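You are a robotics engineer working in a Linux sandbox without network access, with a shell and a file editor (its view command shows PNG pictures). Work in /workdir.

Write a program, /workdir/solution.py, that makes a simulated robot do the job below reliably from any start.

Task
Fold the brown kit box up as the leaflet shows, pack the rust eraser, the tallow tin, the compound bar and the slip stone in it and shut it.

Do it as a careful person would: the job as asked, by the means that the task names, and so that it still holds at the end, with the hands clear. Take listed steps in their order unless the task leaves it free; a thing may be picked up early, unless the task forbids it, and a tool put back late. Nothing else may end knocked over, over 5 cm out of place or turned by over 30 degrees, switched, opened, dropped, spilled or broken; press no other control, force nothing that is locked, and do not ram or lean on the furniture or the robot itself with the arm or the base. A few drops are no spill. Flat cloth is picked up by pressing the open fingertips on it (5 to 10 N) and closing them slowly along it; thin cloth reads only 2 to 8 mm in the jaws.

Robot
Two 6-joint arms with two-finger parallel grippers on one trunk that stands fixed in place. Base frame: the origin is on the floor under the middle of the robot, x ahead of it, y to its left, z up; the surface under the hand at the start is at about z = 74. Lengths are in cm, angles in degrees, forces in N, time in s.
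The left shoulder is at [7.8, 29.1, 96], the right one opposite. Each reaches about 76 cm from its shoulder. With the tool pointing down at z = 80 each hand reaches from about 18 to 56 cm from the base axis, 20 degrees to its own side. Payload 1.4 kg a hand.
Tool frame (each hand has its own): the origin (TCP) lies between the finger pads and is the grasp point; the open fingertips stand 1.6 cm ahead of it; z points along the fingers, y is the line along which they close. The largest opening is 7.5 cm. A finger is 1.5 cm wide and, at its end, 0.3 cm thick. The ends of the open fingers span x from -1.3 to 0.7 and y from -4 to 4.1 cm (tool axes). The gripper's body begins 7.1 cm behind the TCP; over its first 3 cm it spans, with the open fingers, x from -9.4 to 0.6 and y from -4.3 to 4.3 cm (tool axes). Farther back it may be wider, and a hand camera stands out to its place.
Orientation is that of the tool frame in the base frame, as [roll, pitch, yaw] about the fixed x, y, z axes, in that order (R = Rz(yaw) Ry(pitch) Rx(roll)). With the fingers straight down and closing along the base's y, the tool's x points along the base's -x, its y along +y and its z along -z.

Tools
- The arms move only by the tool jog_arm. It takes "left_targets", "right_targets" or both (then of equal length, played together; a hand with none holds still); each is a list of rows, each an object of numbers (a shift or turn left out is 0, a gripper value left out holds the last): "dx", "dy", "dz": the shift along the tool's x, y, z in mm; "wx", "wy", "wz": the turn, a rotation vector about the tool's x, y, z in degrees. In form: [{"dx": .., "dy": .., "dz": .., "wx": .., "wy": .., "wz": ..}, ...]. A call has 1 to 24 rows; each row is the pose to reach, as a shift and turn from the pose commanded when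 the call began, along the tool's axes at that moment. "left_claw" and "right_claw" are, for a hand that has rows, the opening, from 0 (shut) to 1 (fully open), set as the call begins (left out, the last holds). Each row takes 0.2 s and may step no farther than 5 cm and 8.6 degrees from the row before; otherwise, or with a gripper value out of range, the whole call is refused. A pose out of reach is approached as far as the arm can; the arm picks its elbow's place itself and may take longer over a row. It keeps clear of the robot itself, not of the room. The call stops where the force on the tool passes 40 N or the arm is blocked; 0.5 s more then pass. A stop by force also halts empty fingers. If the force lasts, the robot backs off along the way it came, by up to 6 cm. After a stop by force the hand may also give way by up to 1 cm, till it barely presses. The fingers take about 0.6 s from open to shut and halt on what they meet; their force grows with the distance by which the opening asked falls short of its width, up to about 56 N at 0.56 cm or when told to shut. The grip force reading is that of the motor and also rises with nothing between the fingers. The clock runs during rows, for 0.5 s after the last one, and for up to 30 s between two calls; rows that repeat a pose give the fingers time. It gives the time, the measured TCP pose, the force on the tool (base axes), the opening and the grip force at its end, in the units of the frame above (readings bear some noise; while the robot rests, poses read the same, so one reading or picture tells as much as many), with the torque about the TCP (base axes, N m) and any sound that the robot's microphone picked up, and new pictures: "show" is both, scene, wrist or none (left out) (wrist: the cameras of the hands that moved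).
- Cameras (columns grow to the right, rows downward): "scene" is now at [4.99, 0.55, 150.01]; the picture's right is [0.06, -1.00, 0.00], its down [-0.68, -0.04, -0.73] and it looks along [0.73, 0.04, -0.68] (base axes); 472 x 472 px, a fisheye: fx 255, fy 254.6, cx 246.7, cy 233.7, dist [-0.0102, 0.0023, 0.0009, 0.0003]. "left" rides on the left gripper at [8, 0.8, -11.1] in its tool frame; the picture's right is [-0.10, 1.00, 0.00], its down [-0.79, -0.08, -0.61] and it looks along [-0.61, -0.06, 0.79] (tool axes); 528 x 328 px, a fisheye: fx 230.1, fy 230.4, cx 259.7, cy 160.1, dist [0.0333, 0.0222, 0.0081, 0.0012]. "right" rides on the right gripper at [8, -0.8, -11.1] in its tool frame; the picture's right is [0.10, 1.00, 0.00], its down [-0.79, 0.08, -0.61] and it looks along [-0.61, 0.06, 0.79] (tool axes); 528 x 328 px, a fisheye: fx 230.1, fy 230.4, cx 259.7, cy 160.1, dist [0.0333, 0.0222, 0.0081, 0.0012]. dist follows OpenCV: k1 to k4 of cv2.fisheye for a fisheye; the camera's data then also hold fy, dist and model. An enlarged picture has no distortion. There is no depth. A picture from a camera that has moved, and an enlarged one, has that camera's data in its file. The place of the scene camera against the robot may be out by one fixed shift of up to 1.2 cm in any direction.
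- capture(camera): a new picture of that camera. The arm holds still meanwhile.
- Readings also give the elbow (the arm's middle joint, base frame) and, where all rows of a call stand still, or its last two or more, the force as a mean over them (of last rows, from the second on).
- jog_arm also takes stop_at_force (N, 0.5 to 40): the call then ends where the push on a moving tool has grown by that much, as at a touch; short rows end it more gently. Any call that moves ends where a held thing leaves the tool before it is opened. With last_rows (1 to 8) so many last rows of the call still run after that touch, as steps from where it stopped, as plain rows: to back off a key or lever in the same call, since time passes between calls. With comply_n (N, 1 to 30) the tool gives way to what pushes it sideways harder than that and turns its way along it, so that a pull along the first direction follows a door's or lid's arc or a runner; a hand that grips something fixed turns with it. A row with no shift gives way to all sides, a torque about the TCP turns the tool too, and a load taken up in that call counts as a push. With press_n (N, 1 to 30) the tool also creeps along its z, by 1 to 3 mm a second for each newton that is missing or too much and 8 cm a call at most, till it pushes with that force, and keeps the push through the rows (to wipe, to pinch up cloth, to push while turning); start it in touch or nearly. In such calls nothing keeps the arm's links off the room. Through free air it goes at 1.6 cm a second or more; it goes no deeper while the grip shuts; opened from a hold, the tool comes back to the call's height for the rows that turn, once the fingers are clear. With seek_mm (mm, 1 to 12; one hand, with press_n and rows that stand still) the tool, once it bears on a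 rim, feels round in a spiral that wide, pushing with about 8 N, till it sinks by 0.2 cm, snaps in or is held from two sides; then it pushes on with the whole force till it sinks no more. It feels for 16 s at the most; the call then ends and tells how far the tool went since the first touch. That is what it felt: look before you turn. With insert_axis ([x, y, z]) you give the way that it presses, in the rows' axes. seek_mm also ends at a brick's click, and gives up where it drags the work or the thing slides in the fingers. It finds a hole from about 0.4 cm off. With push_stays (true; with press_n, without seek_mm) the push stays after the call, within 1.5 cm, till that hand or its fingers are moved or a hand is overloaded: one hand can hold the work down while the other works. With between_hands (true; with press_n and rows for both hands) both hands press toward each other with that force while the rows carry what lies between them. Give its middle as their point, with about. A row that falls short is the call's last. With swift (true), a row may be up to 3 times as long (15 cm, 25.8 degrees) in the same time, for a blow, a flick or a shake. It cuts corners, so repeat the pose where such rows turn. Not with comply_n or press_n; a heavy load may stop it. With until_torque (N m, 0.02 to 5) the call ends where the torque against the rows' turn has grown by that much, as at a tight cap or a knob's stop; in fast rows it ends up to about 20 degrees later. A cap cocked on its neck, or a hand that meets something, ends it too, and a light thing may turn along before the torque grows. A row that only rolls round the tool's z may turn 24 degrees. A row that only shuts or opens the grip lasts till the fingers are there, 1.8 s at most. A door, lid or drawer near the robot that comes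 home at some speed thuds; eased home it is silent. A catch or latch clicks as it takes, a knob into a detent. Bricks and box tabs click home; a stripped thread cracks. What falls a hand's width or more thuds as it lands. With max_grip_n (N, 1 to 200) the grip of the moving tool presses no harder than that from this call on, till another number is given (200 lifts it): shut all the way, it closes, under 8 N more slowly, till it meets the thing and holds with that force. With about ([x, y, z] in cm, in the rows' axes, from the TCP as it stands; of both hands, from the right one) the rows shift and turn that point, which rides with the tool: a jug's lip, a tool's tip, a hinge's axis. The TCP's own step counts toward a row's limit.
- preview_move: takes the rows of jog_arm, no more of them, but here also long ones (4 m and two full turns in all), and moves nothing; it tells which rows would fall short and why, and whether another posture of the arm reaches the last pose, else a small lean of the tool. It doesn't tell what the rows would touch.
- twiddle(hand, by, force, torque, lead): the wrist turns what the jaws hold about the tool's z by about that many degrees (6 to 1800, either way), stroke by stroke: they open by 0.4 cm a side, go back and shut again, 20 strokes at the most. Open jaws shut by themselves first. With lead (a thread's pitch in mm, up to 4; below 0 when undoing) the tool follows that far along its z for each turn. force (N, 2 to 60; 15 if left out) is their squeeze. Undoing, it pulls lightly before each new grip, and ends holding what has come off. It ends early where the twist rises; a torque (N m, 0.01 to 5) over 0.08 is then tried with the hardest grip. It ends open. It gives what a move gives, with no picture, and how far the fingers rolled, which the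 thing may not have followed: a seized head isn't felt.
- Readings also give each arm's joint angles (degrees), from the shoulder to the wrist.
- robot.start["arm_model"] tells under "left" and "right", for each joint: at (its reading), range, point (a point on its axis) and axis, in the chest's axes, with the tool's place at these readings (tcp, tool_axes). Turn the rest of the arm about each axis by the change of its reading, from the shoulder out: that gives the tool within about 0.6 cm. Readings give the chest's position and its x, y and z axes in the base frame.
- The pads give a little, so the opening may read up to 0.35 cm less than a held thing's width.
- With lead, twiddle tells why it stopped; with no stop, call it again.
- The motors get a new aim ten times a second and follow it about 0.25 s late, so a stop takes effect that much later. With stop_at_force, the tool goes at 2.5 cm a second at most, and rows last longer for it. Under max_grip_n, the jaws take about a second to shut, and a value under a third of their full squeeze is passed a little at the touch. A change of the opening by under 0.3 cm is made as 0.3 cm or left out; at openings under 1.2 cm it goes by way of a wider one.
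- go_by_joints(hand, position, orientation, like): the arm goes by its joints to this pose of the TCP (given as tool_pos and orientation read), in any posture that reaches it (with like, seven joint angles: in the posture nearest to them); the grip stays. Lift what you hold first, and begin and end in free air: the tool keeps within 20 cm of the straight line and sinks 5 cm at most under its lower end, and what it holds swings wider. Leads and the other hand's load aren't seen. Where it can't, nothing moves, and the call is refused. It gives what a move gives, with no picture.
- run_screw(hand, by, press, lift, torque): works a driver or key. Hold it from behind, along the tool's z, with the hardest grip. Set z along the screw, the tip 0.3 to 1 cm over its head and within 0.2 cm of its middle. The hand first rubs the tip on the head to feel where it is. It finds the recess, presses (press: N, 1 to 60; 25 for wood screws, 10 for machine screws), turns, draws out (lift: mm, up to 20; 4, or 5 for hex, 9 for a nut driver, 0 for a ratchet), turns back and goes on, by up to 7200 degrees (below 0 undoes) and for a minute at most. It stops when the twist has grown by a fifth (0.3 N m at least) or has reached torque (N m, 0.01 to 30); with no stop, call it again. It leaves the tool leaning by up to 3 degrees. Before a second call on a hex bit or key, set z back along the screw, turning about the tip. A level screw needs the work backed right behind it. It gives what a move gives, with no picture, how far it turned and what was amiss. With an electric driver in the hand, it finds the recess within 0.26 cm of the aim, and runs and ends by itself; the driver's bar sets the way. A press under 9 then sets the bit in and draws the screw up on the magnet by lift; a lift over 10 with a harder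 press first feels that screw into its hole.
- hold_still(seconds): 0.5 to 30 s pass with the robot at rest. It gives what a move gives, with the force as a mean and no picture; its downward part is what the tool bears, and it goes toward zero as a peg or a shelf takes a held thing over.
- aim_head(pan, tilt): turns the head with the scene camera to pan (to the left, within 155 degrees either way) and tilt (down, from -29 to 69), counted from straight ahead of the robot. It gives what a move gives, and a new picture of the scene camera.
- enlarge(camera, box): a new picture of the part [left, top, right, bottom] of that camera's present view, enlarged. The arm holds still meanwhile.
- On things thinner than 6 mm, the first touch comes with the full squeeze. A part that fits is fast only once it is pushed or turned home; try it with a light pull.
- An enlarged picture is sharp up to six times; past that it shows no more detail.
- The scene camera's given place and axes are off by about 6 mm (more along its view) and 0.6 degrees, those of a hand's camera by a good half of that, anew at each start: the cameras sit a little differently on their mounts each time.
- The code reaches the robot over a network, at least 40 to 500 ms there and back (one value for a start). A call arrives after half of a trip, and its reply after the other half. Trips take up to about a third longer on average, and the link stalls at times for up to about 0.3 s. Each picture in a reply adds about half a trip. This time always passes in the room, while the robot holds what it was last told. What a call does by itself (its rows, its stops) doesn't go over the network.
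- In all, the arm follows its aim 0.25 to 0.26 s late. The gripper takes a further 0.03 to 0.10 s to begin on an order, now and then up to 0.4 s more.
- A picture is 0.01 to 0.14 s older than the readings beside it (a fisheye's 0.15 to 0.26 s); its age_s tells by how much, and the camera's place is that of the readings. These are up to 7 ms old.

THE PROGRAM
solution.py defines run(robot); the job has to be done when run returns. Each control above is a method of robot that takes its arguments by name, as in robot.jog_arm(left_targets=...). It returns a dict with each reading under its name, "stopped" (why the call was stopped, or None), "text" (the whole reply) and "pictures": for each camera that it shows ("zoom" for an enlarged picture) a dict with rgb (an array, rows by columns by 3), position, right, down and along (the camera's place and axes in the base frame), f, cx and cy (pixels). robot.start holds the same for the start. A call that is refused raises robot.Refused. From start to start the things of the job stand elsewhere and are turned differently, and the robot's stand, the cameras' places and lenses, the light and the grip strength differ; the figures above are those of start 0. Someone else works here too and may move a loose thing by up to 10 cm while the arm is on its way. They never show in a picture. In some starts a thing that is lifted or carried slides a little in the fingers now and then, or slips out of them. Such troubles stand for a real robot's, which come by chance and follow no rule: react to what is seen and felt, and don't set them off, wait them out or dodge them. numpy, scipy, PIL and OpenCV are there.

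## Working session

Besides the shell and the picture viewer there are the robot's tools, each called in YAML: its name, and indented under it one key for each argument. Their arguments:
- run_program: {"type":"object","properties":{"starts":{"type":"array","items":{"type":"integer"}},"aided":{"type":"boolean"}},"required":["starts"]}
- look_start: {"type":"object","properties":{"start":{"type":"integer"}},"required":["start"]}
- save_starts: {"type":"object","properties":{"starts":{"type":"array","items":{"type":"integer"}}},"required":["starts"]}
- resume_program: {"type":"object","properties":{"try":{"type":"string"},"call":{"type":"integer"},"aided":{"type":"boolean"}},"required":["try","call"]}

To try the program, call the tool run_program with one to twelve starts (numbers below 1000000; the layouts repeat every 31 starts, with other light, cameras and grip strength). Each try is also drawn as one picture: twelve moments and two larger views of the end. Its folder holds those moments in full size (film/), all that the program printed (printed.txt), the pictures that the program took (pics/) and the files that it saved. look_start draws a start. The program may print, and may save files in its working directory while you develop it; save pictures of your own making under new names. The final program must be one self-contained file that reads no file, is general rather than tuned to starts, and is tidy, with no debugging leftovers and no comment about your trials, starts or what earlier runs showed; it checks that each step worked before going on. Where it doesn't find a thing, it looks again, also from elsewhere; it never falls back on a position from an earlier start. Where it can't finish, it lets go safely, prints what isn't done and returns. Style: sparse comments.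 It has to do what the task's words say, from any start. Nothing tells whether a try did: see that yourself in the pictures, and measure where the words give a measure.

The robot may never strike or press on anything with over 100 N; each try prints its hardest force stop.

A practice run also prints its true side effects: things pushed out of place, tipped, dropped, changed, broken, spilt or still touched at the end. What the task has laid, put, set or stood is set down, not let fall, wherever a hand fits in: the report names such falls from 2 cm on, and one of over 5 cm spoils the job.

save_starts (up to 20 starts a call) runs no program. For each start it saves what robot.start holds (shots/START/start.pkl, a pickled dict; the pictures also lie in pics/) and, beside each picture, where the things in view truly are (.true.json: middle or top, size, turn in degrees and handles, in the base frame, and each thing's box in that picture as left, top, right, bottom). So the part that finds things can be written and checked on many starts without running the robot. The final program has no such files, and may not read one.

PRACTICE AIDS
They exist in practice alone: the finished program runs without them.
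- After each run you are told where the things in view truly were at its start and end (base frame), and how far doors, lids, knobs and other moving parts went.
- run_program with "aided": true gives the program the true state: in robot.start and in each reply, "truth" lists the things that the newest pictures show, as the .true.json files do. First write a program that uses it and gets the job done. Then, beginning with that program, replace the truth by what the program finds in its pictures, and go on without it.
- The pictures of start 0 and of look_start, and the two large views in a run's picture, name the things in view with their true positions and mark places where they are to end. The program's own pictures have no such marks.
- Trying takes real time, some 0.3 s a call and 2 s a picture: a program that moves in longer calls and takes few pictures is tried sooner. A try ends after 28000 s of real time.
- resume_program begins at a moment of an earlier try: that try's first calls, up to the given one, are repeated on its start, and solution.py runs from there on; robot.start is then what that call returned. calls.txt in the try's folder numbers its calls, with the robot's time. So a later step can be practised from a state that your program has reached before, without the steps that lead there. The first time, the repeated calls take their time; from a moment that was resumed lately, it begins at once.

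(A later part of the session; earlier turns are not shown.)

```bash
cd /workdir && wc -l src/*.py && cat src/a_core.py src/b_model.py
```

```text
  221 src/a_core.py
  115 src/b_model.py
  215 src/c_see.py
   72 src/d_things.py
   76 src/dev.py
  157 src/e_hands.py
  162 src/f_carry.py
  349 src/g_fold.py
  193 src/h_job.py
 1560 total
import numpy as np
import cv2
from scipy.ndimage import binary_fill_holes
from scipy.optimize import least_squares
from scipy.spatial.transform import Rotation as Rot

# Lengths are in cm, angles in degrees, forces in N. A pose is (place, axes).
TABLE = 74.0
UP = np.array([0., 0., 1.])
NONE = np.zeros(3)
TIP = np.array([-0.25, 0., 1.6])            # middle of the fingertips, tool frame
JAW = 7.5
JOINTS = [0, 1, 3, 4, 5, 6]                 # the third joint is fixed
STIFFNESS = np.radians([8000, 8000, 8000, 1000, 1000, 1000])    # N cm per degree
FRICTION = np.array([45., 55., 80., 10., 10., 7.])              # N cm
SPARE = 4                                   # kept from the joints' ends
GRIP = 35
MAX_LEAD = 9.3                              # farther ahead of the hand, a command counts as blocked


class Failed(Exception):
    pass


def vec(*a):
    return np.array(a, float)


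def norm(v):
    return np.linalg.norm(v, axis=-1)


def unit(v):
    return np.asarray(v, float) / max(norm(v), 1e-9)


def sincos(angle):
    return np.sin(np.radians(angle)), np.cos(np.radians(angle))


def wrap(angle, period=360):
    return (angle + period / 2) % period - period / 2


def turn(axis, angle):
    x, y, z = unit(axis)
    k = np.array([[0, -z, y], [z, 0, -x], [-y, x, 0]])
    s, c = sincos(angle)
    return np.eye(3) + s * k + (1 - c) * k @ k


def spin(vector):
    return turn(vector, norm(vector))


def rotvec(R):
    return np.degrees(Rot.from_matrix(R).as_rotvec())


def frame(z, x):
    """Tool axes with the fingers along z and the camera toward x."""
    z = unit(z)
    x = unit(x - z * (z @ x))
    return np.c_[x, np.cross(z, x), z]


def compose(a, b):
    return a[0] + a[1] @ b[0], a[1] @ b[1]


def invert(a):
    return -a[1].T @ a[0], a[1].T


class Chain:
    """An arm's kinematics."""

    def __init__(self, at, limits, points, axes, home):
        self.at, self.limits, self.points, self.axes, self.home = at, limits, points, axes, home

    def bent(self, error):
        """The same arm with offsets in its joints, and its foot shifted and turned."""
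        R = spin(error[9:12])
        t = self.points[0] + error[6:9] - R @ self.points[0]
        return Chain(self.at - error[:6], self.limits, self.points @ R.T + t, self.axes @ R.T, compose((t, R), self.home))

    def fk(self, q):
        R, t, points, axes = np.eye(3), NONE, [], []
        for point, axis, angle in zip(self.points, self.axes, q - self.at):
            points.append(R @ point + t)
            axes.append(R @ unit(axis))
            Q = turn(axes[-1], angle)
            R, t = Q @ R, Q @ (t - points[-1]) + points[-1]
        return R @ self.home[0] + t, R @ self.home[1], np.array(points), np.array(axes)

    def ik(self, p, R, q, pt=NONE, spare=0):
        """Joints that bring pt to its place in the pose (p, R), and how many cm and degrees they fall short."""
        low, high = self.limits[:, 0] + spare, self.limits[:, 1] - spare
        for weight in (15, 2):
            for _ in range(40):
                c, Rc, points, axes = self.fk(q)
                tip = c + Rc @ pt
                error = np.r_[p + R @ pt - tip, weight * np.radians(rotvec(R @ Rc.T))]
                J = np.vstack([np.cross(axes, tip - points).T, weight * axes.T])
                for _ in range(2):
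                    step = np.degrees(np.linalg.solve(J.T @ J + 0.03 * weight * np.eye(6), J.T @ error))
                    J[:, (q <= low) & (step < 0) | (q >= high) & (step > 0)] = 0
                q = np.clip(q + step * min(1, 25 / max(np.abs(step).max(), 1e-9)), low, high)
                if np.abs(step).max() < 0.02:
                    break
            if norm(error) < 0.05:
                break
        return q, norm(error[:3]), np.degrees(norm(error[3:]) / weight)


class Arm:
    """One arm: as the motors read it (told), as it truly stands (true), and what it was last asked."""

    def __init__(self, name, model, chest):
        self.name, self.side = name, 1 if name == 'left' else -1
        home = np.array(model['tcp']) + chest, Rot.from_matrix(np.array(model['tool_axes']).T).as_matrix()
        at, limits, points, axes = (np.array(model[k], float)[JOINTS] for k in ('at', 'range', 'point', 'axis'))
        self.told = self.true = Chain(at, limits, points + chest, axes, home)
        self.mount = NONE, np.eye(3)

    def read(self, reply):
        self.reading = (vec(*reply[self.name + '_tool_pos']),
                        Rot.from_euler('xyz', reply[self.name + '_orientation'], degrees=True).as_matrix())
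        self.q = self.told.ik(*self.reading, np.array(reply[self.name + '_joint angles'])[JOINTS])[0]
        self.p, self.R = self.true.fk(self.q)[:2]
        self.width = reply[self.name + '_grip_width']

    def settle(self):
        self.command = self.reading
        self.aim = self.p, self.R, NONE

    def tip(self, pt=TIP):
        return self.p + self.R @ pt

    def loaded(self, p, R, force, pt, q):
        """The pose to command so that the soft joints rest at (p, R) while pt pushes with force."""
        q = self.true.ik(p, R, q, pt, SPARE)[0]
        p0, R0, points, axes = self.true.fk(q)
        give = np.cross(axes, p0 + R0 @ pt - points) @ force / STIFFNESS
        give *= min(1, MAX_LEAD / max(norm(self.true.fk(q + give)[0] - p0), 1e-9))
        return self.told.fk(np.clip(q + give, self.told.limits[:, 0] + 1, self.told.limits[:, 1] - 1))[:2], q

    def force(self, pt=TIP):
        """The push at pt, from how far the joints have given."""
        give = self.told.ik(*self.command, self.q)[0] - self.q
        _, _, points, axes = self.true.fk(self.q)
        J = np.cross(axes, self.tip(pt) - points)
        return np.linalg.lstsq(J / FRICTION[:, None], give * STIFFNESS / FRICTION, rcond=None)[0]

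    def path(self, ways, pt, step):
        """Rows through the ways (place of pt, axes, push), each as (command, aim)."""
        rows, q = [], self.q
        command, (p, R, force) = self.command, self.aim
        for way in ways:
            start, end, end_force = p + R @ pt, way[0], way[2] if len(way) > 2 else NONE
            swing = rotvec(R.T @ way[1])
            n = int(max(norm(end - start) / step, norm(swing) / 8, norm(end_force - force) / (2 * step))) + 1
            for t in np.arange(1, n + 1) / n:
                Rt = R @ spin(swing * t)
                aim = start + (end - start) * t - Rt @ pt, Rt, force + (end_force - force) * t
                pose, q = self.loaded(*aim, pt, q)
                shift, twist = pose[0] - command[0], rotvec(command[1].T @ pose[1])
                parts = int(max(norm(shift) / 4.9, norm(twist) / 8.4)) + 1
                rows += [((command[0] + shift * k, command[1] @ spin(twist * k)), aim)
                         for k in np.arange(1, parts + 1) / parts]
                command = pose
            p, R, force = aim
        return rows


class Body:
    """The robot: both arms, moved along ways with a chosen push."""

    def __init__(self, robot):
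        self.robot, self.reply, self.heard = robot, robot.start, ''
        self.arms = self.left, self.right = [
            Arm(name, self.reply['arm_model'][name], vec(*self.reply['chest position'])) for name in ('left', 'right')]
        for arm in self.arms:
            arm.read(self.reply)
            arm.settle()

    def call(self, name, **args):
        reply = getattr(self.robot, name)(**args)
        self.heard += str(reply.get('heard') or '')
        if 'left_tool_pos' in reply:
            self.reply = reply
            for arm in self.arms:
                arm.read(reply)
        return reply

    def move(self, ways, pt=TIP, step=2.5, claw=None, show=None, **options):
        """Plays {arm: ways} together; tells whether all of it was reached."""
        rows = {arm: arm.path(w, pt[arm] if isinstance(pt, dict) else pt, step) for arm, w in ways.items()}
        n = max(map(len, rows.values()))
        whole = True
        for first in range(0, n, 24):
            args, last = dict(options), min(first + 24, n)
            if show and last == n:
                args['show'] = show
            for arm, path in rows.items():
                path += path[-1:] * (n - len(path))
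                p0, R0 = arm.command
                steps = [np.r_[R0.T @ (p - p0) * 10, rotvec(R0.T @ R)].tolist() for (p, R), _ in path[first:last]]
                args[arm.name + '_targets'] = [dict(zip(('dx', 'dy', 'dz', 'wx', 'wy', 'wz'), s)) for s in steps]
                if claw is not None:
                    args[arm.name + '_claw'] = float(claw)
            reply = self.call('jog_arm', **args)
            for arm in self.arms:
                if reply['stopped'] or arm.name + ' hand out of reach' in reply['text']:
                    arm.settle()
                    whole = False
                elif arm in rows:
                    arm.command, arm.aim = rows[arm][last - 1]
            if not whole:
                break
        return whole


# The blank, laid flat: u runs across it, v from the front wall to the lid, from the middle of the base.
SIDE, END, WALL = 9.64, 8.66, 5.52          # the base's creases and the walls' height
EAR, WING, LID, FLAP = 8.32, 9.19, 14.17, 30.46
CARD = 0.3


def strip(v0, v1, half0, half1=None):
    return [(-half0, v0), (half0, v0), (half1 or half0, v1), (-(half1 or half0), v1)]


def make_panels():
    """name: (parent, a point on its crease, the way out from the crease, outline)"""
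    panels = {
        'base': (None, (0, 0), (0, 1), strip(-END, END, SIDE)),
        'front': ('base', (0, -END), (0, -1), strip(-END, -LID, 9.6)),
        'top': ('front', (0, -LID), (0, -1), strip(-LID, -14.84, 9.4)),
        'inner': ('top', (0, -14.84), (0, -1), strip(-14.84, -20.2, 9.2)),
        'back': ('base', (0, END), (0, 1), strip(END, LID, 9.6)),
        'lid': ('back', (0, LID), (0, 1), strip(LID, FLAP, WING)),
        'flap': ('lid', (0, FLAP), (0, 1), strip(FLAP, 35.05, 8.8, 7.6))}
    wing = [(WING, 14.7), (10.3, 15), (11.5, 16), (12.7, 17.5), (13.85, 19.8), (13.85, 27.7), (WING, 29.5)]
    ear = [(9.9, EAR), (15, EAR), (15, 12.1), (14.1, 14.15), (9.9, 14.15)]
    for s in (-1, 1):
        side = [(s * SIDE, -EAR), (s * 15.2, -EAR), (s * 15.2, EAR), (s * SIDE, EAR)]
        panels['side', s] = 'base', (s * SIDE, 0), (s, 0), side
        panels['wing', s] = 'lid', (s * WING, 0), (s, 0), [(s * u, v) for u, v in wing]
        for e in (-1, 1):
            panels['ear', s, e] = ('side', s), (0, e * EAR), (0, e), [(s * u, e * v) for u, v in ear]
    return panels


PANELS = make_panels()


def make_edges():
    """Points along all outlines, the outlines' directions there, and each panel's share of them."""
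    points, ways, parts = [], [], {}
    for name, (_, _, _, corners) in PANELS.items():
        corners, first = np.c_[corners, np.full(len(corners), CARD / 2)], len(points)
        for a, b in zip(corners, np.roll(corners, -1, 0)):
            n = int(norm(b - a) / 0.6) + 1
            points += [a + (b - a) * i / n for i in range(n)]
            ways += [unit(b - a)] * n
        parts[name] = slice(first, len(points))
    return np.array([points, ways, np.tile(UP, (len(ways), 1))]), parts


EDGES, PARTS = make_edges()


def outline(pose, angles):
    """The outlines' points, directions and face normals in the room, with the creases at these angles."""
    poses, edges = {None: pose}, np.empty_like(EDGES)
    for name, (parent, point, out, _) in PANELS.items():
        t, R = poses[parent]
        if angles.get(name):
            point, Q = vec(*point, CARD / 2), turn((out[1], -out[0], 0), angles[name])
            t, R = compose((t, R), (point - Q @ point, Q))
        poses[name] = t, R
        edges[:, PARTS[name]] = EDGES[:, PARTS[name]] @ R.T
        edges[0, PARTS[name]] += t
    return edges


def fill(image, pixels):
    """Paints the panels, given by their outlines' pixels."""
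    pixels = np.int32(np.clip(pixels, -2000, 2000) * 16)
    for part in PARTS.values():
        cv2.fillConvexPoly(image, pixels[part], 1, shift=4)
    return image


def lying(x, y, yaw, lid=1):
    """The pose of a box on the table, with its lid to the left (1) or to the right (-1)."""
    return vec(x, y, TABLE), turn(UP, yaw) * (1, lid, 1)


def heading(R):
    return np.degrees(np.arctan2(R[1, 0], R[0, 0]))


class Box:
    """Places, directions and tool axes in the box's frame; u points away from the robot."""

    def __init__(self, pose):
        self.pose = self.middle, self.R = pose
        self.yaw, self.lid = heading(self.R), 1 if np.linalg.det(self.R) > 0 else -1

    def __call__(self, u, v, z):
        return self.middle + self.R @ vec(u, v, z)

    def way(self, u, v, z):
        return self.R @ vec(u, v, z)

    def local(self, p):
        return (p - self.middle) @ self.R

    def lean(self, arm, side, out=0, yaw=0):
        """Jaws along u. The hand leans to its own side; out and yaw tilt and turn the fingers toward +u."""
        s = -arm.side * self.lid
        (ss, cs), (so, co), (sy, cy) = sincos(side), sincos(out), sincos(yaw)
        ahead, across = self.way(sy, s * cy, 0), self.way(cy, -s * sy, 0)
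        return frame((ahead * ss - UP * cs) * co + across * so, -ahead * cs - UP * ss)

    def square(self, arm, side, out=0):
        """Jaws along v, with the camera toward the robot."""
        (ss, cs), (so, co) = sincos(side), sincos(out)
        return frame(self.way(so, -arm.side * self.lid * ss * co, -cs * co), self.way(-1, 0, 0))


def finger(R, way):
    """The tip of the open finger that stands toward way."""
    return TIP + vec(0, JAW / 2 * np.sign(R[:, 1] @ way), 0)
```

```bash
cd /workdir && cat src/g_fold.py
```

```text
def round_about(hinge, out, angle, radius, push=0, lag=0):
    """A point on the circle round a level crease, and a push along the circle."""
    (s, c), (sp, cp) = sincos(angle), sincos(angle + lag)
    return hinge + radius * (out * c + UP * s), push * (UP * cp - out * sp)


class Folder(Carrier):
    """Folds the creases. s is 1 for the far side of the box and -1 for the near one, e 1 for its back, -1 for its front."""

    def clamp(self, arm, s, v, force=0):
        """Takes a standing side wall between the jaws, and presses it on the table."""
        B = self.box
        R = B.lean(arm, 32, 8 if B(s * SIDE, v, 0)[0] > 53 else -4 * s)
        self.go(arm, B(s * (SIDE + 0.2), v, 1.8), R, claw=0.6)
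        self.move({arm: [(B(s * SIDE, v, 1.5), R)] * 3}, claw=0)
        if force:
            self.move({arm: [(arm.tip(), R, -3 * UP), (arm.tip() - 0.5 * UP, R, -force * UP)]}, step=1.5)
        self.st(arm, 'clamp')  #D

    def unclamp(self, arm):
        p, R = arm.tip(), arm.aim[1]
        self.move({arm: [(p, R)]})
        self.move({arm: [(p, R)] * 2 + [(p + 9 * UP, R)]}, claw=0.6)

    def tilt(self, arm, holder, hinge, out, top, force):
        """Breaks a crease: the holder keeps its panel down while the arm tips the clamped box up, and back."""
        start, R = arm.tip(), arm.aim[1]

        def tipped(angle, share=1):
            Q = turn(np.cross(UP, out), angle)
            return hinge + Q @ (start - hinge), Q @ R, Q @ UP * min(angle / 4, force) * share

        self.move({arm: [tipped(a) for a in (4, 8, 12, 20, top)]}, step=1.5)
        self.ang('tilt', 'scene'); self.st(arm, 'top')  #D
        self.wait(2)
        self.move({arm: [tipped(20, 0.4), tipped(10, 0)]}, step=1.5)
        p, Rh = holder.tip(), holder.aim[1]
        self.move({holder: [(p, Rh, -2 * UP), (p + 3 * UP + out, Rh), (p + 10 * UP + out, Rh)],
                   arm: [tipped(a, 0) for a in (10, 5, 0)]}, step=1.5)
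        self.unclamp(arm)

    def catch(self, arm, rim, out, R, push):
        """Brings an open fingertip in along the table up against the card's rim; tells the tip and where it stopped."""
        pt, start = finger(R, out), rim + 1.5 * out
        if start[0] > self.edge + 1.2:
            start[2], down = self.touch(arm, start, R, 3, pt, claw=1)[2], -2.5 * UP
        else:
            start[2], down = TABLE + (-0.3 if rim[0] < self.edge - 1 else 0.75), NONE
            self.go(arm, start + 2 * UP, R, pt, claw=1)
            self.move({arm: [(start, R)] * 2}, pt=pt, step=0.5)
            start[2] -= np.clip(arm.tip(pt)[2] - start[2], -0.6, 0.6)
        self.st(arm, 'down', pt)  #D
        self.move({arm: [(start, R, down), (start - 1.5 * out, R, down - push * out)]}, pt=pt, step=0.6)
        self.st(arm, 'in', pt)  #D
        return pt, arm.tip(pt)

    def swing(self, arm, hinge, out, R, pt, radius, top, moment):
        """Pushes a panel on round its crease, a little at a time, and harder where it doesn't give."""
        last = -90
        for _ in range(12):
            x, z = (arm.tip(pt) - hinge) @ np.c_[out, UP]
            angle = (np.degrees(np.arctan2(z, x)) + 90) % 360 - 90
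            if angle > top - 4:
                break
            moment, last = moment * (1.15 if angle < last + 5 else 1), angle
            target = min(angle + 18, top)
            p, force = round_about(hinge, out, target, radius, moment / max(np.hypot(x, z), radius), angle + 10 - target)
            self.move({arm: [(p, R, force)] * 2}, pt=pt, step=1.5)

    def fold_over(self, arm, crease, out, length, R, top, seconds):
        """Lifts a pre-broken panel by its rim, lays it over by top and lets it spring back."""
        hinge, radius, lean = crease + 0.5 * UP, 0.72 * length, 0.9 * (R[:, 2] @ out) / R[2, 2]
        pt, tip = self.catch(arm, crease + (length - 0.3) * out, out, R, 4)
        felt = (tip - crease) @ out + lean - length
        if felt > -1.5:
            rows = [round_about(hinge + (felt - lean) * out - 1.2 * UP, out, a, length, push, 60 - a)
                    for a, push in ((15, 7), (30, 7.5), (45, 6.5), (60, 6))]
            self.move({arm: [(p, R, force) for p, force in rows]}, pt=pt, step=1)
            self.ang('lift', arm.name); self.st(arm, '60', pt)  #D
            hinge += min(felt, 1) / 2 * out
        self.swing(arm, hinge, out, R, pt, radius, top, 17)
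        self.ang('over', arm.name); self.st(arm, 'over', pt)  #D
        self.wait(seconds)
        rows = [round_about(hinge, out, a, radius, 1.5) for a in (top - 5, (top + 85) / 2, 90)]
        self.move({arm: [(p, R, force) for p, force in rows] + [(hinge + 2.5 * out + z * UP, R) for z in (5, 10)]}, pt=pt, step=1.5)

    def break_far_side(self):
        """Holds the far side down and lifts the rest of the blank by its near rim."""
        B, arm, holder = self.box, self.front, self.back
        out = B.way(-1, 0, 0)
        self.hold(holder, B(11.3, 2, CARD), B.lean(holder, 34, 10), 3 * out - 15 * UP)
        self.st(holder, 'hold')  #D
        R, length = B.lean(arm, 35, 13, -15), 2 * SIDE + WALL
        pt, tip = self.catch(arm, B(-SIDE - WALL, B.local(holder.tip())[1] - 1, 0), out, R, 5)

        def lifted(angle, along, across):
            p, force = round_about(tip - length * out, out, angle, length, across)
            return p, R, force - along * unit(p - tip + length * out)

        self.move({arm: [lifted(0, 6, -2)] + [lifted(a, 6, min(0.3 + a / 8, 1.5)) for a in (2, 6, 12, 20, 28, 38)]}, pt=pt, step=1.5)
        self.ang('lift', 'scene'); self.st(arm, 'top', pt)  #D
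        self.wait(2)
        self.move({arm: [lifted(25, 4, 0.5), lifted(15, 2, 0), (lifted(15, 0, 0)[0] + 2.5 * out, R)]}, pt=pt, step=2)
        self.leave(holder)

    def break_near_side(self):
        B, arm, holder = self.box, self.front, self.back
        self.hold(holder, B(-11.2, 2, CARD), B.lean(holder, 34, np.clip(2 * (B.middle[0] - 39), -5, 8)), -15 * UP)
        self.st(holder, 'hold')  #D
        self.clamp(arm, 1, -2)
        self.tilt(arm, holder, B(-SIDE, 0, 0), B.way(-1, 0, 0), 38, 2.5)

    def fold_side(self, s):
        B, arm, holder = self.box, self.front, self.back
        u = max(-3 * s, self.edge + 6 - B.middle[0])
        self.hold(holder, B(u, 4, CARD), B.lean(holder, 34, 10 if s > 0 else -7), B.way(3 * s, 0, -16))
        self.st(holder, 'hold')  #D
        self.fold_over(arm, B(s * SIDE, -3.5, 0), B.way(s, 0, 0), WALL, B.lean(arm, 35, -13 * s, 15 * s), 140, 15)
        self.leave(holder)

    def fold_ear(self, s, e):
        """Sweeps the ear round with one finger, then pinches it against its wall."""
        B, (arm, holder) = self.box, (self.front, self.back)[::-e]
        self.clamp(holder, s, -3.4 * e, 14)
        R = B.lean(arm, 30, 0, 10 * (s > 0))
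        pt = finger(R, B.way(-s, 0, 0))

        def swept(angle, push, radius=4.0):
            sin, cos = sincos(angle)
            return (B(s * (SIDE - radius * sin + 1.2 * max(cos, 0)), e * (EAR + radius * cos + 0.9 * sin), 2.5), R,
                    B.way(-s * cos, -e * sin, 0) * push)

        self.go(arm, swept(-30, 0, 4.6)[0], R, pt, claw=1)
        self.move({arm: [swept(-10, 0), swept(5, 1.5)] + [swept(a, 2.5) for a in range(15, 136, 20)]}, pt=pt, step=1)
        self.ang('swept', arm.name); self.st(arm, 'swept', pt)  #D
        R = B.lean(arm, 30)
        self.move({arm: [(B(s * (SIDE - 0.6), e * 5, 2.8), R)] * 6}, claw=1.2 / JAW, step=1)
        self.ang('pinched', arm.name); self.st(arm, 'pinched')  #D
        self.move({arm: [(B(s * (SIDE - 2), e * v, z), R) for v, z in ((5, 3.5), (7, 5.5), (8, 9))]}, claw=1, step=1)
        self.unclamp(holder)

    def break_front(self):
        B, arm, holder = self.box, self.back, self.front
        self.hold(holder, B(self.axis(), -10.5, CARD), B.lean(holder, 35), -15 * UP)
        self.st(holder, 'hold')  #D
        self.clamp(arm, -1, 4)
        self.tilt(arm, holder, B(0, -END, 0), B.way(0, -1, 0), 34, 3)

    def axis(self):
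        """Where across the box it can be pressed on without tipping over the table's edge."""
        return max(0, self.edge + 7 - self.box.middle[0])

    def fold_front(self):
        """Stands the front wall up, rolls the inner wall over the ears and pinches it home."""
        B, arm, holder = self.box, self.front, self.back
        out = B.way(0, -1, 0)
        self.hold(holder, B(0, 3, CARD), B.lean(holder, 34), 2 * out - 16 * UP)
        self.st(holder, 'hold')  #D
        if self.angles['front'] < 25:
            R = B.square(arm, 25)
            pt = finger(R, out)
            start = self.touch(arm, B(0, -22, 0), R, 2, pt, claw=1)
            hinge = B(0, -END, start[2] - TABLE)
            rows = [round_about(hinge - 1.2 * UP, out, a, 10.6, 3.5, max(55 - a, 0)) for a in range(15, 76, 10)]
            self.move({arm: [(start, R, -UP), (hinge + 10.9 * out, R, -2 * out - UP)] + [(p, R, force) for p, force in rows]},
                      pt=pt, step=1.5)
            self.move({arm: [(p, R) for p, _ in rows[-2:-5:-1]] + [(B(0, -22, 8), R), (B(0, -22, 13), R)]}, pt=pt)
        R = B.square(arm, 35)
        pt = finger(R, -out) - 0.3 * R.T @ out
        reach = 9.5 if self.angles.get('top', 0) < 15 else 6.5
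        rows = [round_about(B(0, -END, 0.5), out, a, reach, push) for a, push in ((25, 0), (45, 1.5), (60, 2.5), (75, 3), (90, 3.5))]
        self.go(arm, B(0, -21.5, 4), R, pt, claw=1, over=13)
        self.move({arm: [(p, R, force) for p, force in rows]}, pt=pt, step=1.5)
        self.ang('up', arm.name); self.st(arm, 'up', pt)  #D
        for stretch in (((100, 6, 35, 0), (120, 6, 30, 0), (150, 6.5, 22, 0), (180, 7, 15, 10)),
                        ((195, 8, 8, 20), (210, 8, 3, 30)), ((225, 8, 0, 35), (240, 8, 0, 40))):
            rows = [round_about(B(0, -8.4, 6), out, angle, 4, push, -lag) + (side,) for angle, push, side, lag in stretch]
            self.move({arm: [(p, B.square(arm, side), force) for p, force, side in rows]}, pt=pt, step=1)
            self.ang('rolled', arm.name); self.st(arm, 'rolled', pt)  #D
        self.pinch_front(arm)
        self.leave(holder)

    def pinch_front(self, arm):
        B = self.box
        R = B.square(arm, 0)
        self.move({arm: [(B(0, -8.2, 2.8), R, -2 * UP)] * 4}, claw=1.6 / JAW, step=1)
        # As the grip eases, the push draws the inner wall's tabs down into their slots.
        for grip, force in ((GRIP, 6), (GRIP, 27), (22, 26), (16, 22), (8, 10)):
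            self.move({arm: [(arm.tip(), R, -force * UP)] * 5}, claw=0, max_grip_n=grip)
        self.ang('pinched', arm.name); self.st(arm, 'pinch')  #D
        self.move({arm: [(arm.tip(), R)] * 2})
        top = B(0, B.local(arm.tip())[1] + 0.25, WALL + 0.3)
        self.move({arm: [(arm.tip(), R)] * 2 + [(top + 2.5 * UP, R)]}, claw=0.5, max_grip_n=200)
        self.ang('released', arm.name)  #D
        R = B.lean(arm, 0)
        self.move({arm: [(top + 2.5 * UP, R), (top + 1.2 * UP, R), (top + 1.2 * UP, R)]}, claw=0)
        top += (top - arm.tip()) * (0.7, 0.7, 0)
        self.move({arm: [(top, R, -4 * UP)]}, step=0.5)
        self.st(arm, 'on top')  #D
        for force in (18, 30):
            if arm.tip()[2] > TABLE + 4.6:
                self.move({arm: [(arm.tip(), R, -force * UP)] * 3}, step=1.5)
            self.ang('pressed', arm.name); self.st(arm, 'pressed')  #D
        self.leave(arm, 6, B.way(0, -8, 0))

    def fold_back(self):
        """Folds the back wall's crease by standing the tray up on it."""
        B, arm, holder = self.box, self.front, self.back
        self.hold(holder, B(-1.2, 11.2, CARD), B.square(holder, 48), B.way(0, -2, -20))
        self.st(holder, 'hold')  #D
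        hinge, out, R = B(0, END, 0), B.way(0, -1, 0), B.square(arm, 55)
        self.go(arm, B(0, -11, 3), R, claw=0)
        self.move({arm: [(B(0, -9, 3), R, -5 * out)]}, step=0.7)
        self.st(arm, 'on')  #D
        x, z = (arm.tip() - hinge) @ np.c_[out, UP]

        def tipped(angle, across, along=6):
            p, force = round_about(hinge, out, angle + np.degrees(np.arctan2(z, x)), np.hypot(x, z), across)
            return p, B.square(arm, 55 - 0.45 * angle), force - along * unit(p - hinge)

        self.move({arm: [tipped(a, min(a / 3, 2.2)) for a in (0, 3, 8, 15, 30, 45)]}, step=1.5)
        self.ang('45', 'scene'); self.st(arm, '45'); self.st(holder, 'h')  #D
        self.move({arm: [tipped(a, 1.8) for a in (60, 75, 88)]}, step=1.5)
        self.ang('88', 'scene'); self.st(arm, '88'); self.st(holder, 'h')  #D
        self.move({arm: [tipped(a, (a - 50) / 40) for a in (80, 60, 45, 30, 20)] + [tipped(20, 0, 0), (B(0, -12, 10), R)]}, step=1.5)
        self.ang('free', 'scene')  #D
        self.leave(holder, aside=-4 * out)
        self.park(holder)
        self.rock_back()

    def rock_back(self):
        """Brings the tray, which may stay tipped up on the folded back crease, down on the table."""
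        B, arm = self.box, self.front
        R = B.square(arm, 5)
        arc = [round_about(B(self.axis(), END, CARD), B.way(0, -1, 0), a, 6)[0] for a in (55, 35, 20, 4)]
        self.go(arm, arc[0], R, claw=0, over=17)
        self.move({arm: [(p, R) for p in arc[1:]] + [(arc[-1], R, -2 * UP)]}, step=0.7)
        self.leave(arm, 14)

    def break_wing(self, s):
        B, arm, holder = self.box, self.front, self.back
        self.hold(holder, B(s * 10.8, 24, CARD), B.lean(holder, 30, 10 if s > 0 else -3), -15 * UP)
        self.st(holder, 'hold')  #D
        self.clamp(arm, -s, 2.5)
        self.tilt(arm, holder, B(s * WING, 0, 0), B.way(s, 0, 0), 38, 2)

    def break_flap(self):
        B, arm, holder = self.box, self.front, self.back
        self.hold(holder, B(0, 32, CARD), B.lean(holder, 30), -15 * UP)
        self.st(holder, 'hold')  #D
        self.clamp(arm, -1, 2.5)
        self.tilt(arm, holder, B(0, FLAP, 0), B.way(0, 1, 0), 34, 1.5)

    def hold_lid(self, u, push):
        """Presses the lid, which hovers on the folded back crease, down on the table."""
        B, arm = self.box, self.front
        hinge, out = B(max(u, self.edge + 5 - B.middle[0]), END, CARD), B.way(0, 1, 0)
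        R = B.square(arm, 22, np.clip(3 * (hinge[0] - 41), 0, 12))
        arc = [round_about(hinge, out, a, 9.7)[0] for a in (50, 35, 20, 8, 1)]
        self.go(arm, arc[0], R, claw=0, over=15)
        self.move({arm: [(p, R) for p in arc[1:]] + [(arc[-1], R, -4 * UP)]}, step=0.7)
        self.move({arm: [(arm.tip(), R, push - 16 * UP)]})
        self.st(arm, 'hold'); self.ang('lid held', 'scene')  #D

    def free_lid(self):
        B, arm = self.box, self.front
        R, hinge = arm.aim[1], B(B.local(arm.tip())[0], END, CARD)
        arc = [round_about(hinge, B.way(0, 1, 0), a, norm(arm.tip() - hinge))[0] for a in (0, 10, 25, 45)]
        self.move({arm: [(arc[0], R, -3 * UP)] + [(p, R) for p in arc[1:]] + [(arc[-1] + 8 * UP, R)]}, step=1.5)
        self.rock_back()

    def fold_wing(self, s):
        B, arm = self.box, self.back
        self.hold_lid(-3 * s, B.way(3 * s, 0, 0))
        self.fold_over(arm, B(s * WING, 25, 0), B.way(s, 0, 0), 4.66, B.lean(arm, 35, -13 * s, 15 * s), 166, 2)
        self.park(arm)
        self.free_lid()

    def fold_flap(self, top):
        B, arm = self.box, self.back
        self.hold_lid(0, B.way(0, 3, 0))
        self.fold_over(arm, B(0, FLAP, 0), B.way(0, 1, 0), 4.6, B.square(arm, 25), top, 0.5)
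        self.park(arm)
        self.free_lid()

    def behind_lid(self, wall, lid, along, push, side, drag=0):
        """A way for the back hand: on the lid's outside, along from its crease, with the creases at these angles."""
        B, (s, c), (sl, cl) = self.box, sincos(wall), sincos(wall + lid)
        return (B(0, END + WALL * c + along * cl + 0.4 * sl, CARD / 2 + WALL * s + along * sl - 0.4 * cl), B.square(self.back, side),
                B.way(0, drag * cl - push * sl, drag * sl + push * cl))

    def raise_lid(self):
        """Stands the back wall up with the lid on it, and breaks the lid's crease."""
        B, arm, holder, way = self.box, self.back, self.front, self.behind_lid
        self.hold(holder, B(0, -1, CARD), B.square(holder, 30), B.way(0, 2, -16))
        self.st(holder, 'hold')  #D
        R = B.square(arm, 62)
        self.go(arm, B(0, 34, 2.5), R, claw=0, over=16)
        self.move({arm: [(B(0, 28, 2.5), R), way(20, 3, 14, 1.5, 66), way(35, 5, 13.5, 1.5, 70)]
                   + [way(wall, 5, 13.5, 1.5, 70) for wall in (45, 60, 75, 90)]}, step=1.5)
        self.ang('90', 'scene'); self.st(arm, '90'); self.wl()  #D
        self.move({arm: [way(90, lid, 13.5, 2, 65) for lid in (15, 32)]}, step=1.5)
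        self.ang('30', 'scene'); self.st(arm, '30'); self.wl()  #D
        self.wait(30)
        self.move({arm: [way(wall, 10, 13.5, 0, 70) for wall in (90, 70, 50, 35)] + [(B(0, 31, 13), R), (B(0, 31, 24), R)]})
        self.leave(holder)

    def on_lid(self, lid, along, side, push=0, up=0):
        """A way for the front hand: on the lid's outside, with the back wall upright."""
        B, (s, c) = self.box, sincos(lid)
        return (B(0, END - CARD / 2 * (1 - c) - along * s, WALL + CARD / 2 * (1 + s) + along * c + up), B.square(self.front, side),
                B.way(0, push, -0.7 * (push > 0)))

    def shut_lid(self):
        """One hand brings the lid over; the other straddles its edge, steers the flap in and presses it home."""
        B, front, back, behind, on = self.box, self.front, self.back, self.behind_lid, self.on_lid
        pushing, sliding = finger(B.square(back, 30), B.way(0, -1, 0)), finger(B.square(front, 0), B.way(0, 1, 0))
        self.go(back, B(0, 31, 12), B.square(back, 66), pushing, claw=1, over=20)
        R = B.square(front, 60)
        self.go(front, B(0, -12, 4.5), R, claw=0)
        self.move({front: [(B(0, -9, 4.5), R)]}, step=0.7)
        self.st(front, 'stop')  #D
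        self.move({back: [behind(*way) for way in ((32, 8, 13.5, 0, 70), (45, 12, 13.5, 0.3, 70), (70, 18, 13.5, 0.7, 70),
                                                   (90, 28, 12, 1.2, 52), (90, 40, 9.5, 1.5, 40), (90, 50, 7, 2, 32))]},
                  pt=pushing, step=1.5)
        self.ang('50', 'scene'); self.st(back, '50', pushing); self.wl()  #D
        self.move({back: [behind(90, 68, 6.6, 2.2, 28)]}, pt=pushing, step=1)
        self.ang('68', 'zoom'); self.st(back, '68', pushing); self.wl()  #D
        self.move({front: [(B(0, -13, 5.5), R), (B(0, -14, 16), B.square(front, 20))]})
        self.move({front: [on(67, 11.4, 0, 0, up) for up in (6, 2, 0)]}, pt=sliding, claw=1, step=1)
        self.ang('on', 'scene'); self.st(front, 'on', sliding); self.wl()  #D
        self.move({front: [on(67, 10, 1, 2), on(67, 8.6, 4, 4)]}, pt=sliding, step=0.6)
        self.ang('folded', 'left'); self.st(front, 'folded', sliding); self.wl()  #D
        self.move({front: [on(74, 8.6, 11, 4), on(81, 8.6, 18, 4)]}, pt=sliding, step=0.6)
        self.ang('81', 'right'); self.st(front, '81', sliding); self.wl()  #D
        self.move({back: [behind(90, 84, 5, 4, 18)]}, pt=pushing, step=0.6)
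        self.move({front: [on(82, 9.5, 8), on(82, 11, 0, 0, 1.5), on(82, 12, 0, 0, 5)]}, pt=sliding, step=0.8)
        self.ang('off', 'zoom'); self.st(back, 'off', pushing); self.wl()  #D
        R = B.square(front, 25)
        self.move({front: [(B(0, -5.5, 11), R)] * 3}, claw=0)
        self.move({front: [(B(0, -5.5, 8), R, -2 * UP), (B(0, -5.5, 5.8), R, -6 * UP)]}, step=0.7)
        self.ang('down', 'scene'); self.st(front, 'down')  #D
        self.move({front: [(front.tip(), R, -12 * UP)] * 3})
        self.ang('12', 'scene'); self.st(front, '12')  #D
        self.wait(30)
        self.leave(back, aside=B.way(0, 8, 0), pt=pushing)
        self.leave(front, aside=B.way(0, -8, 0))
```

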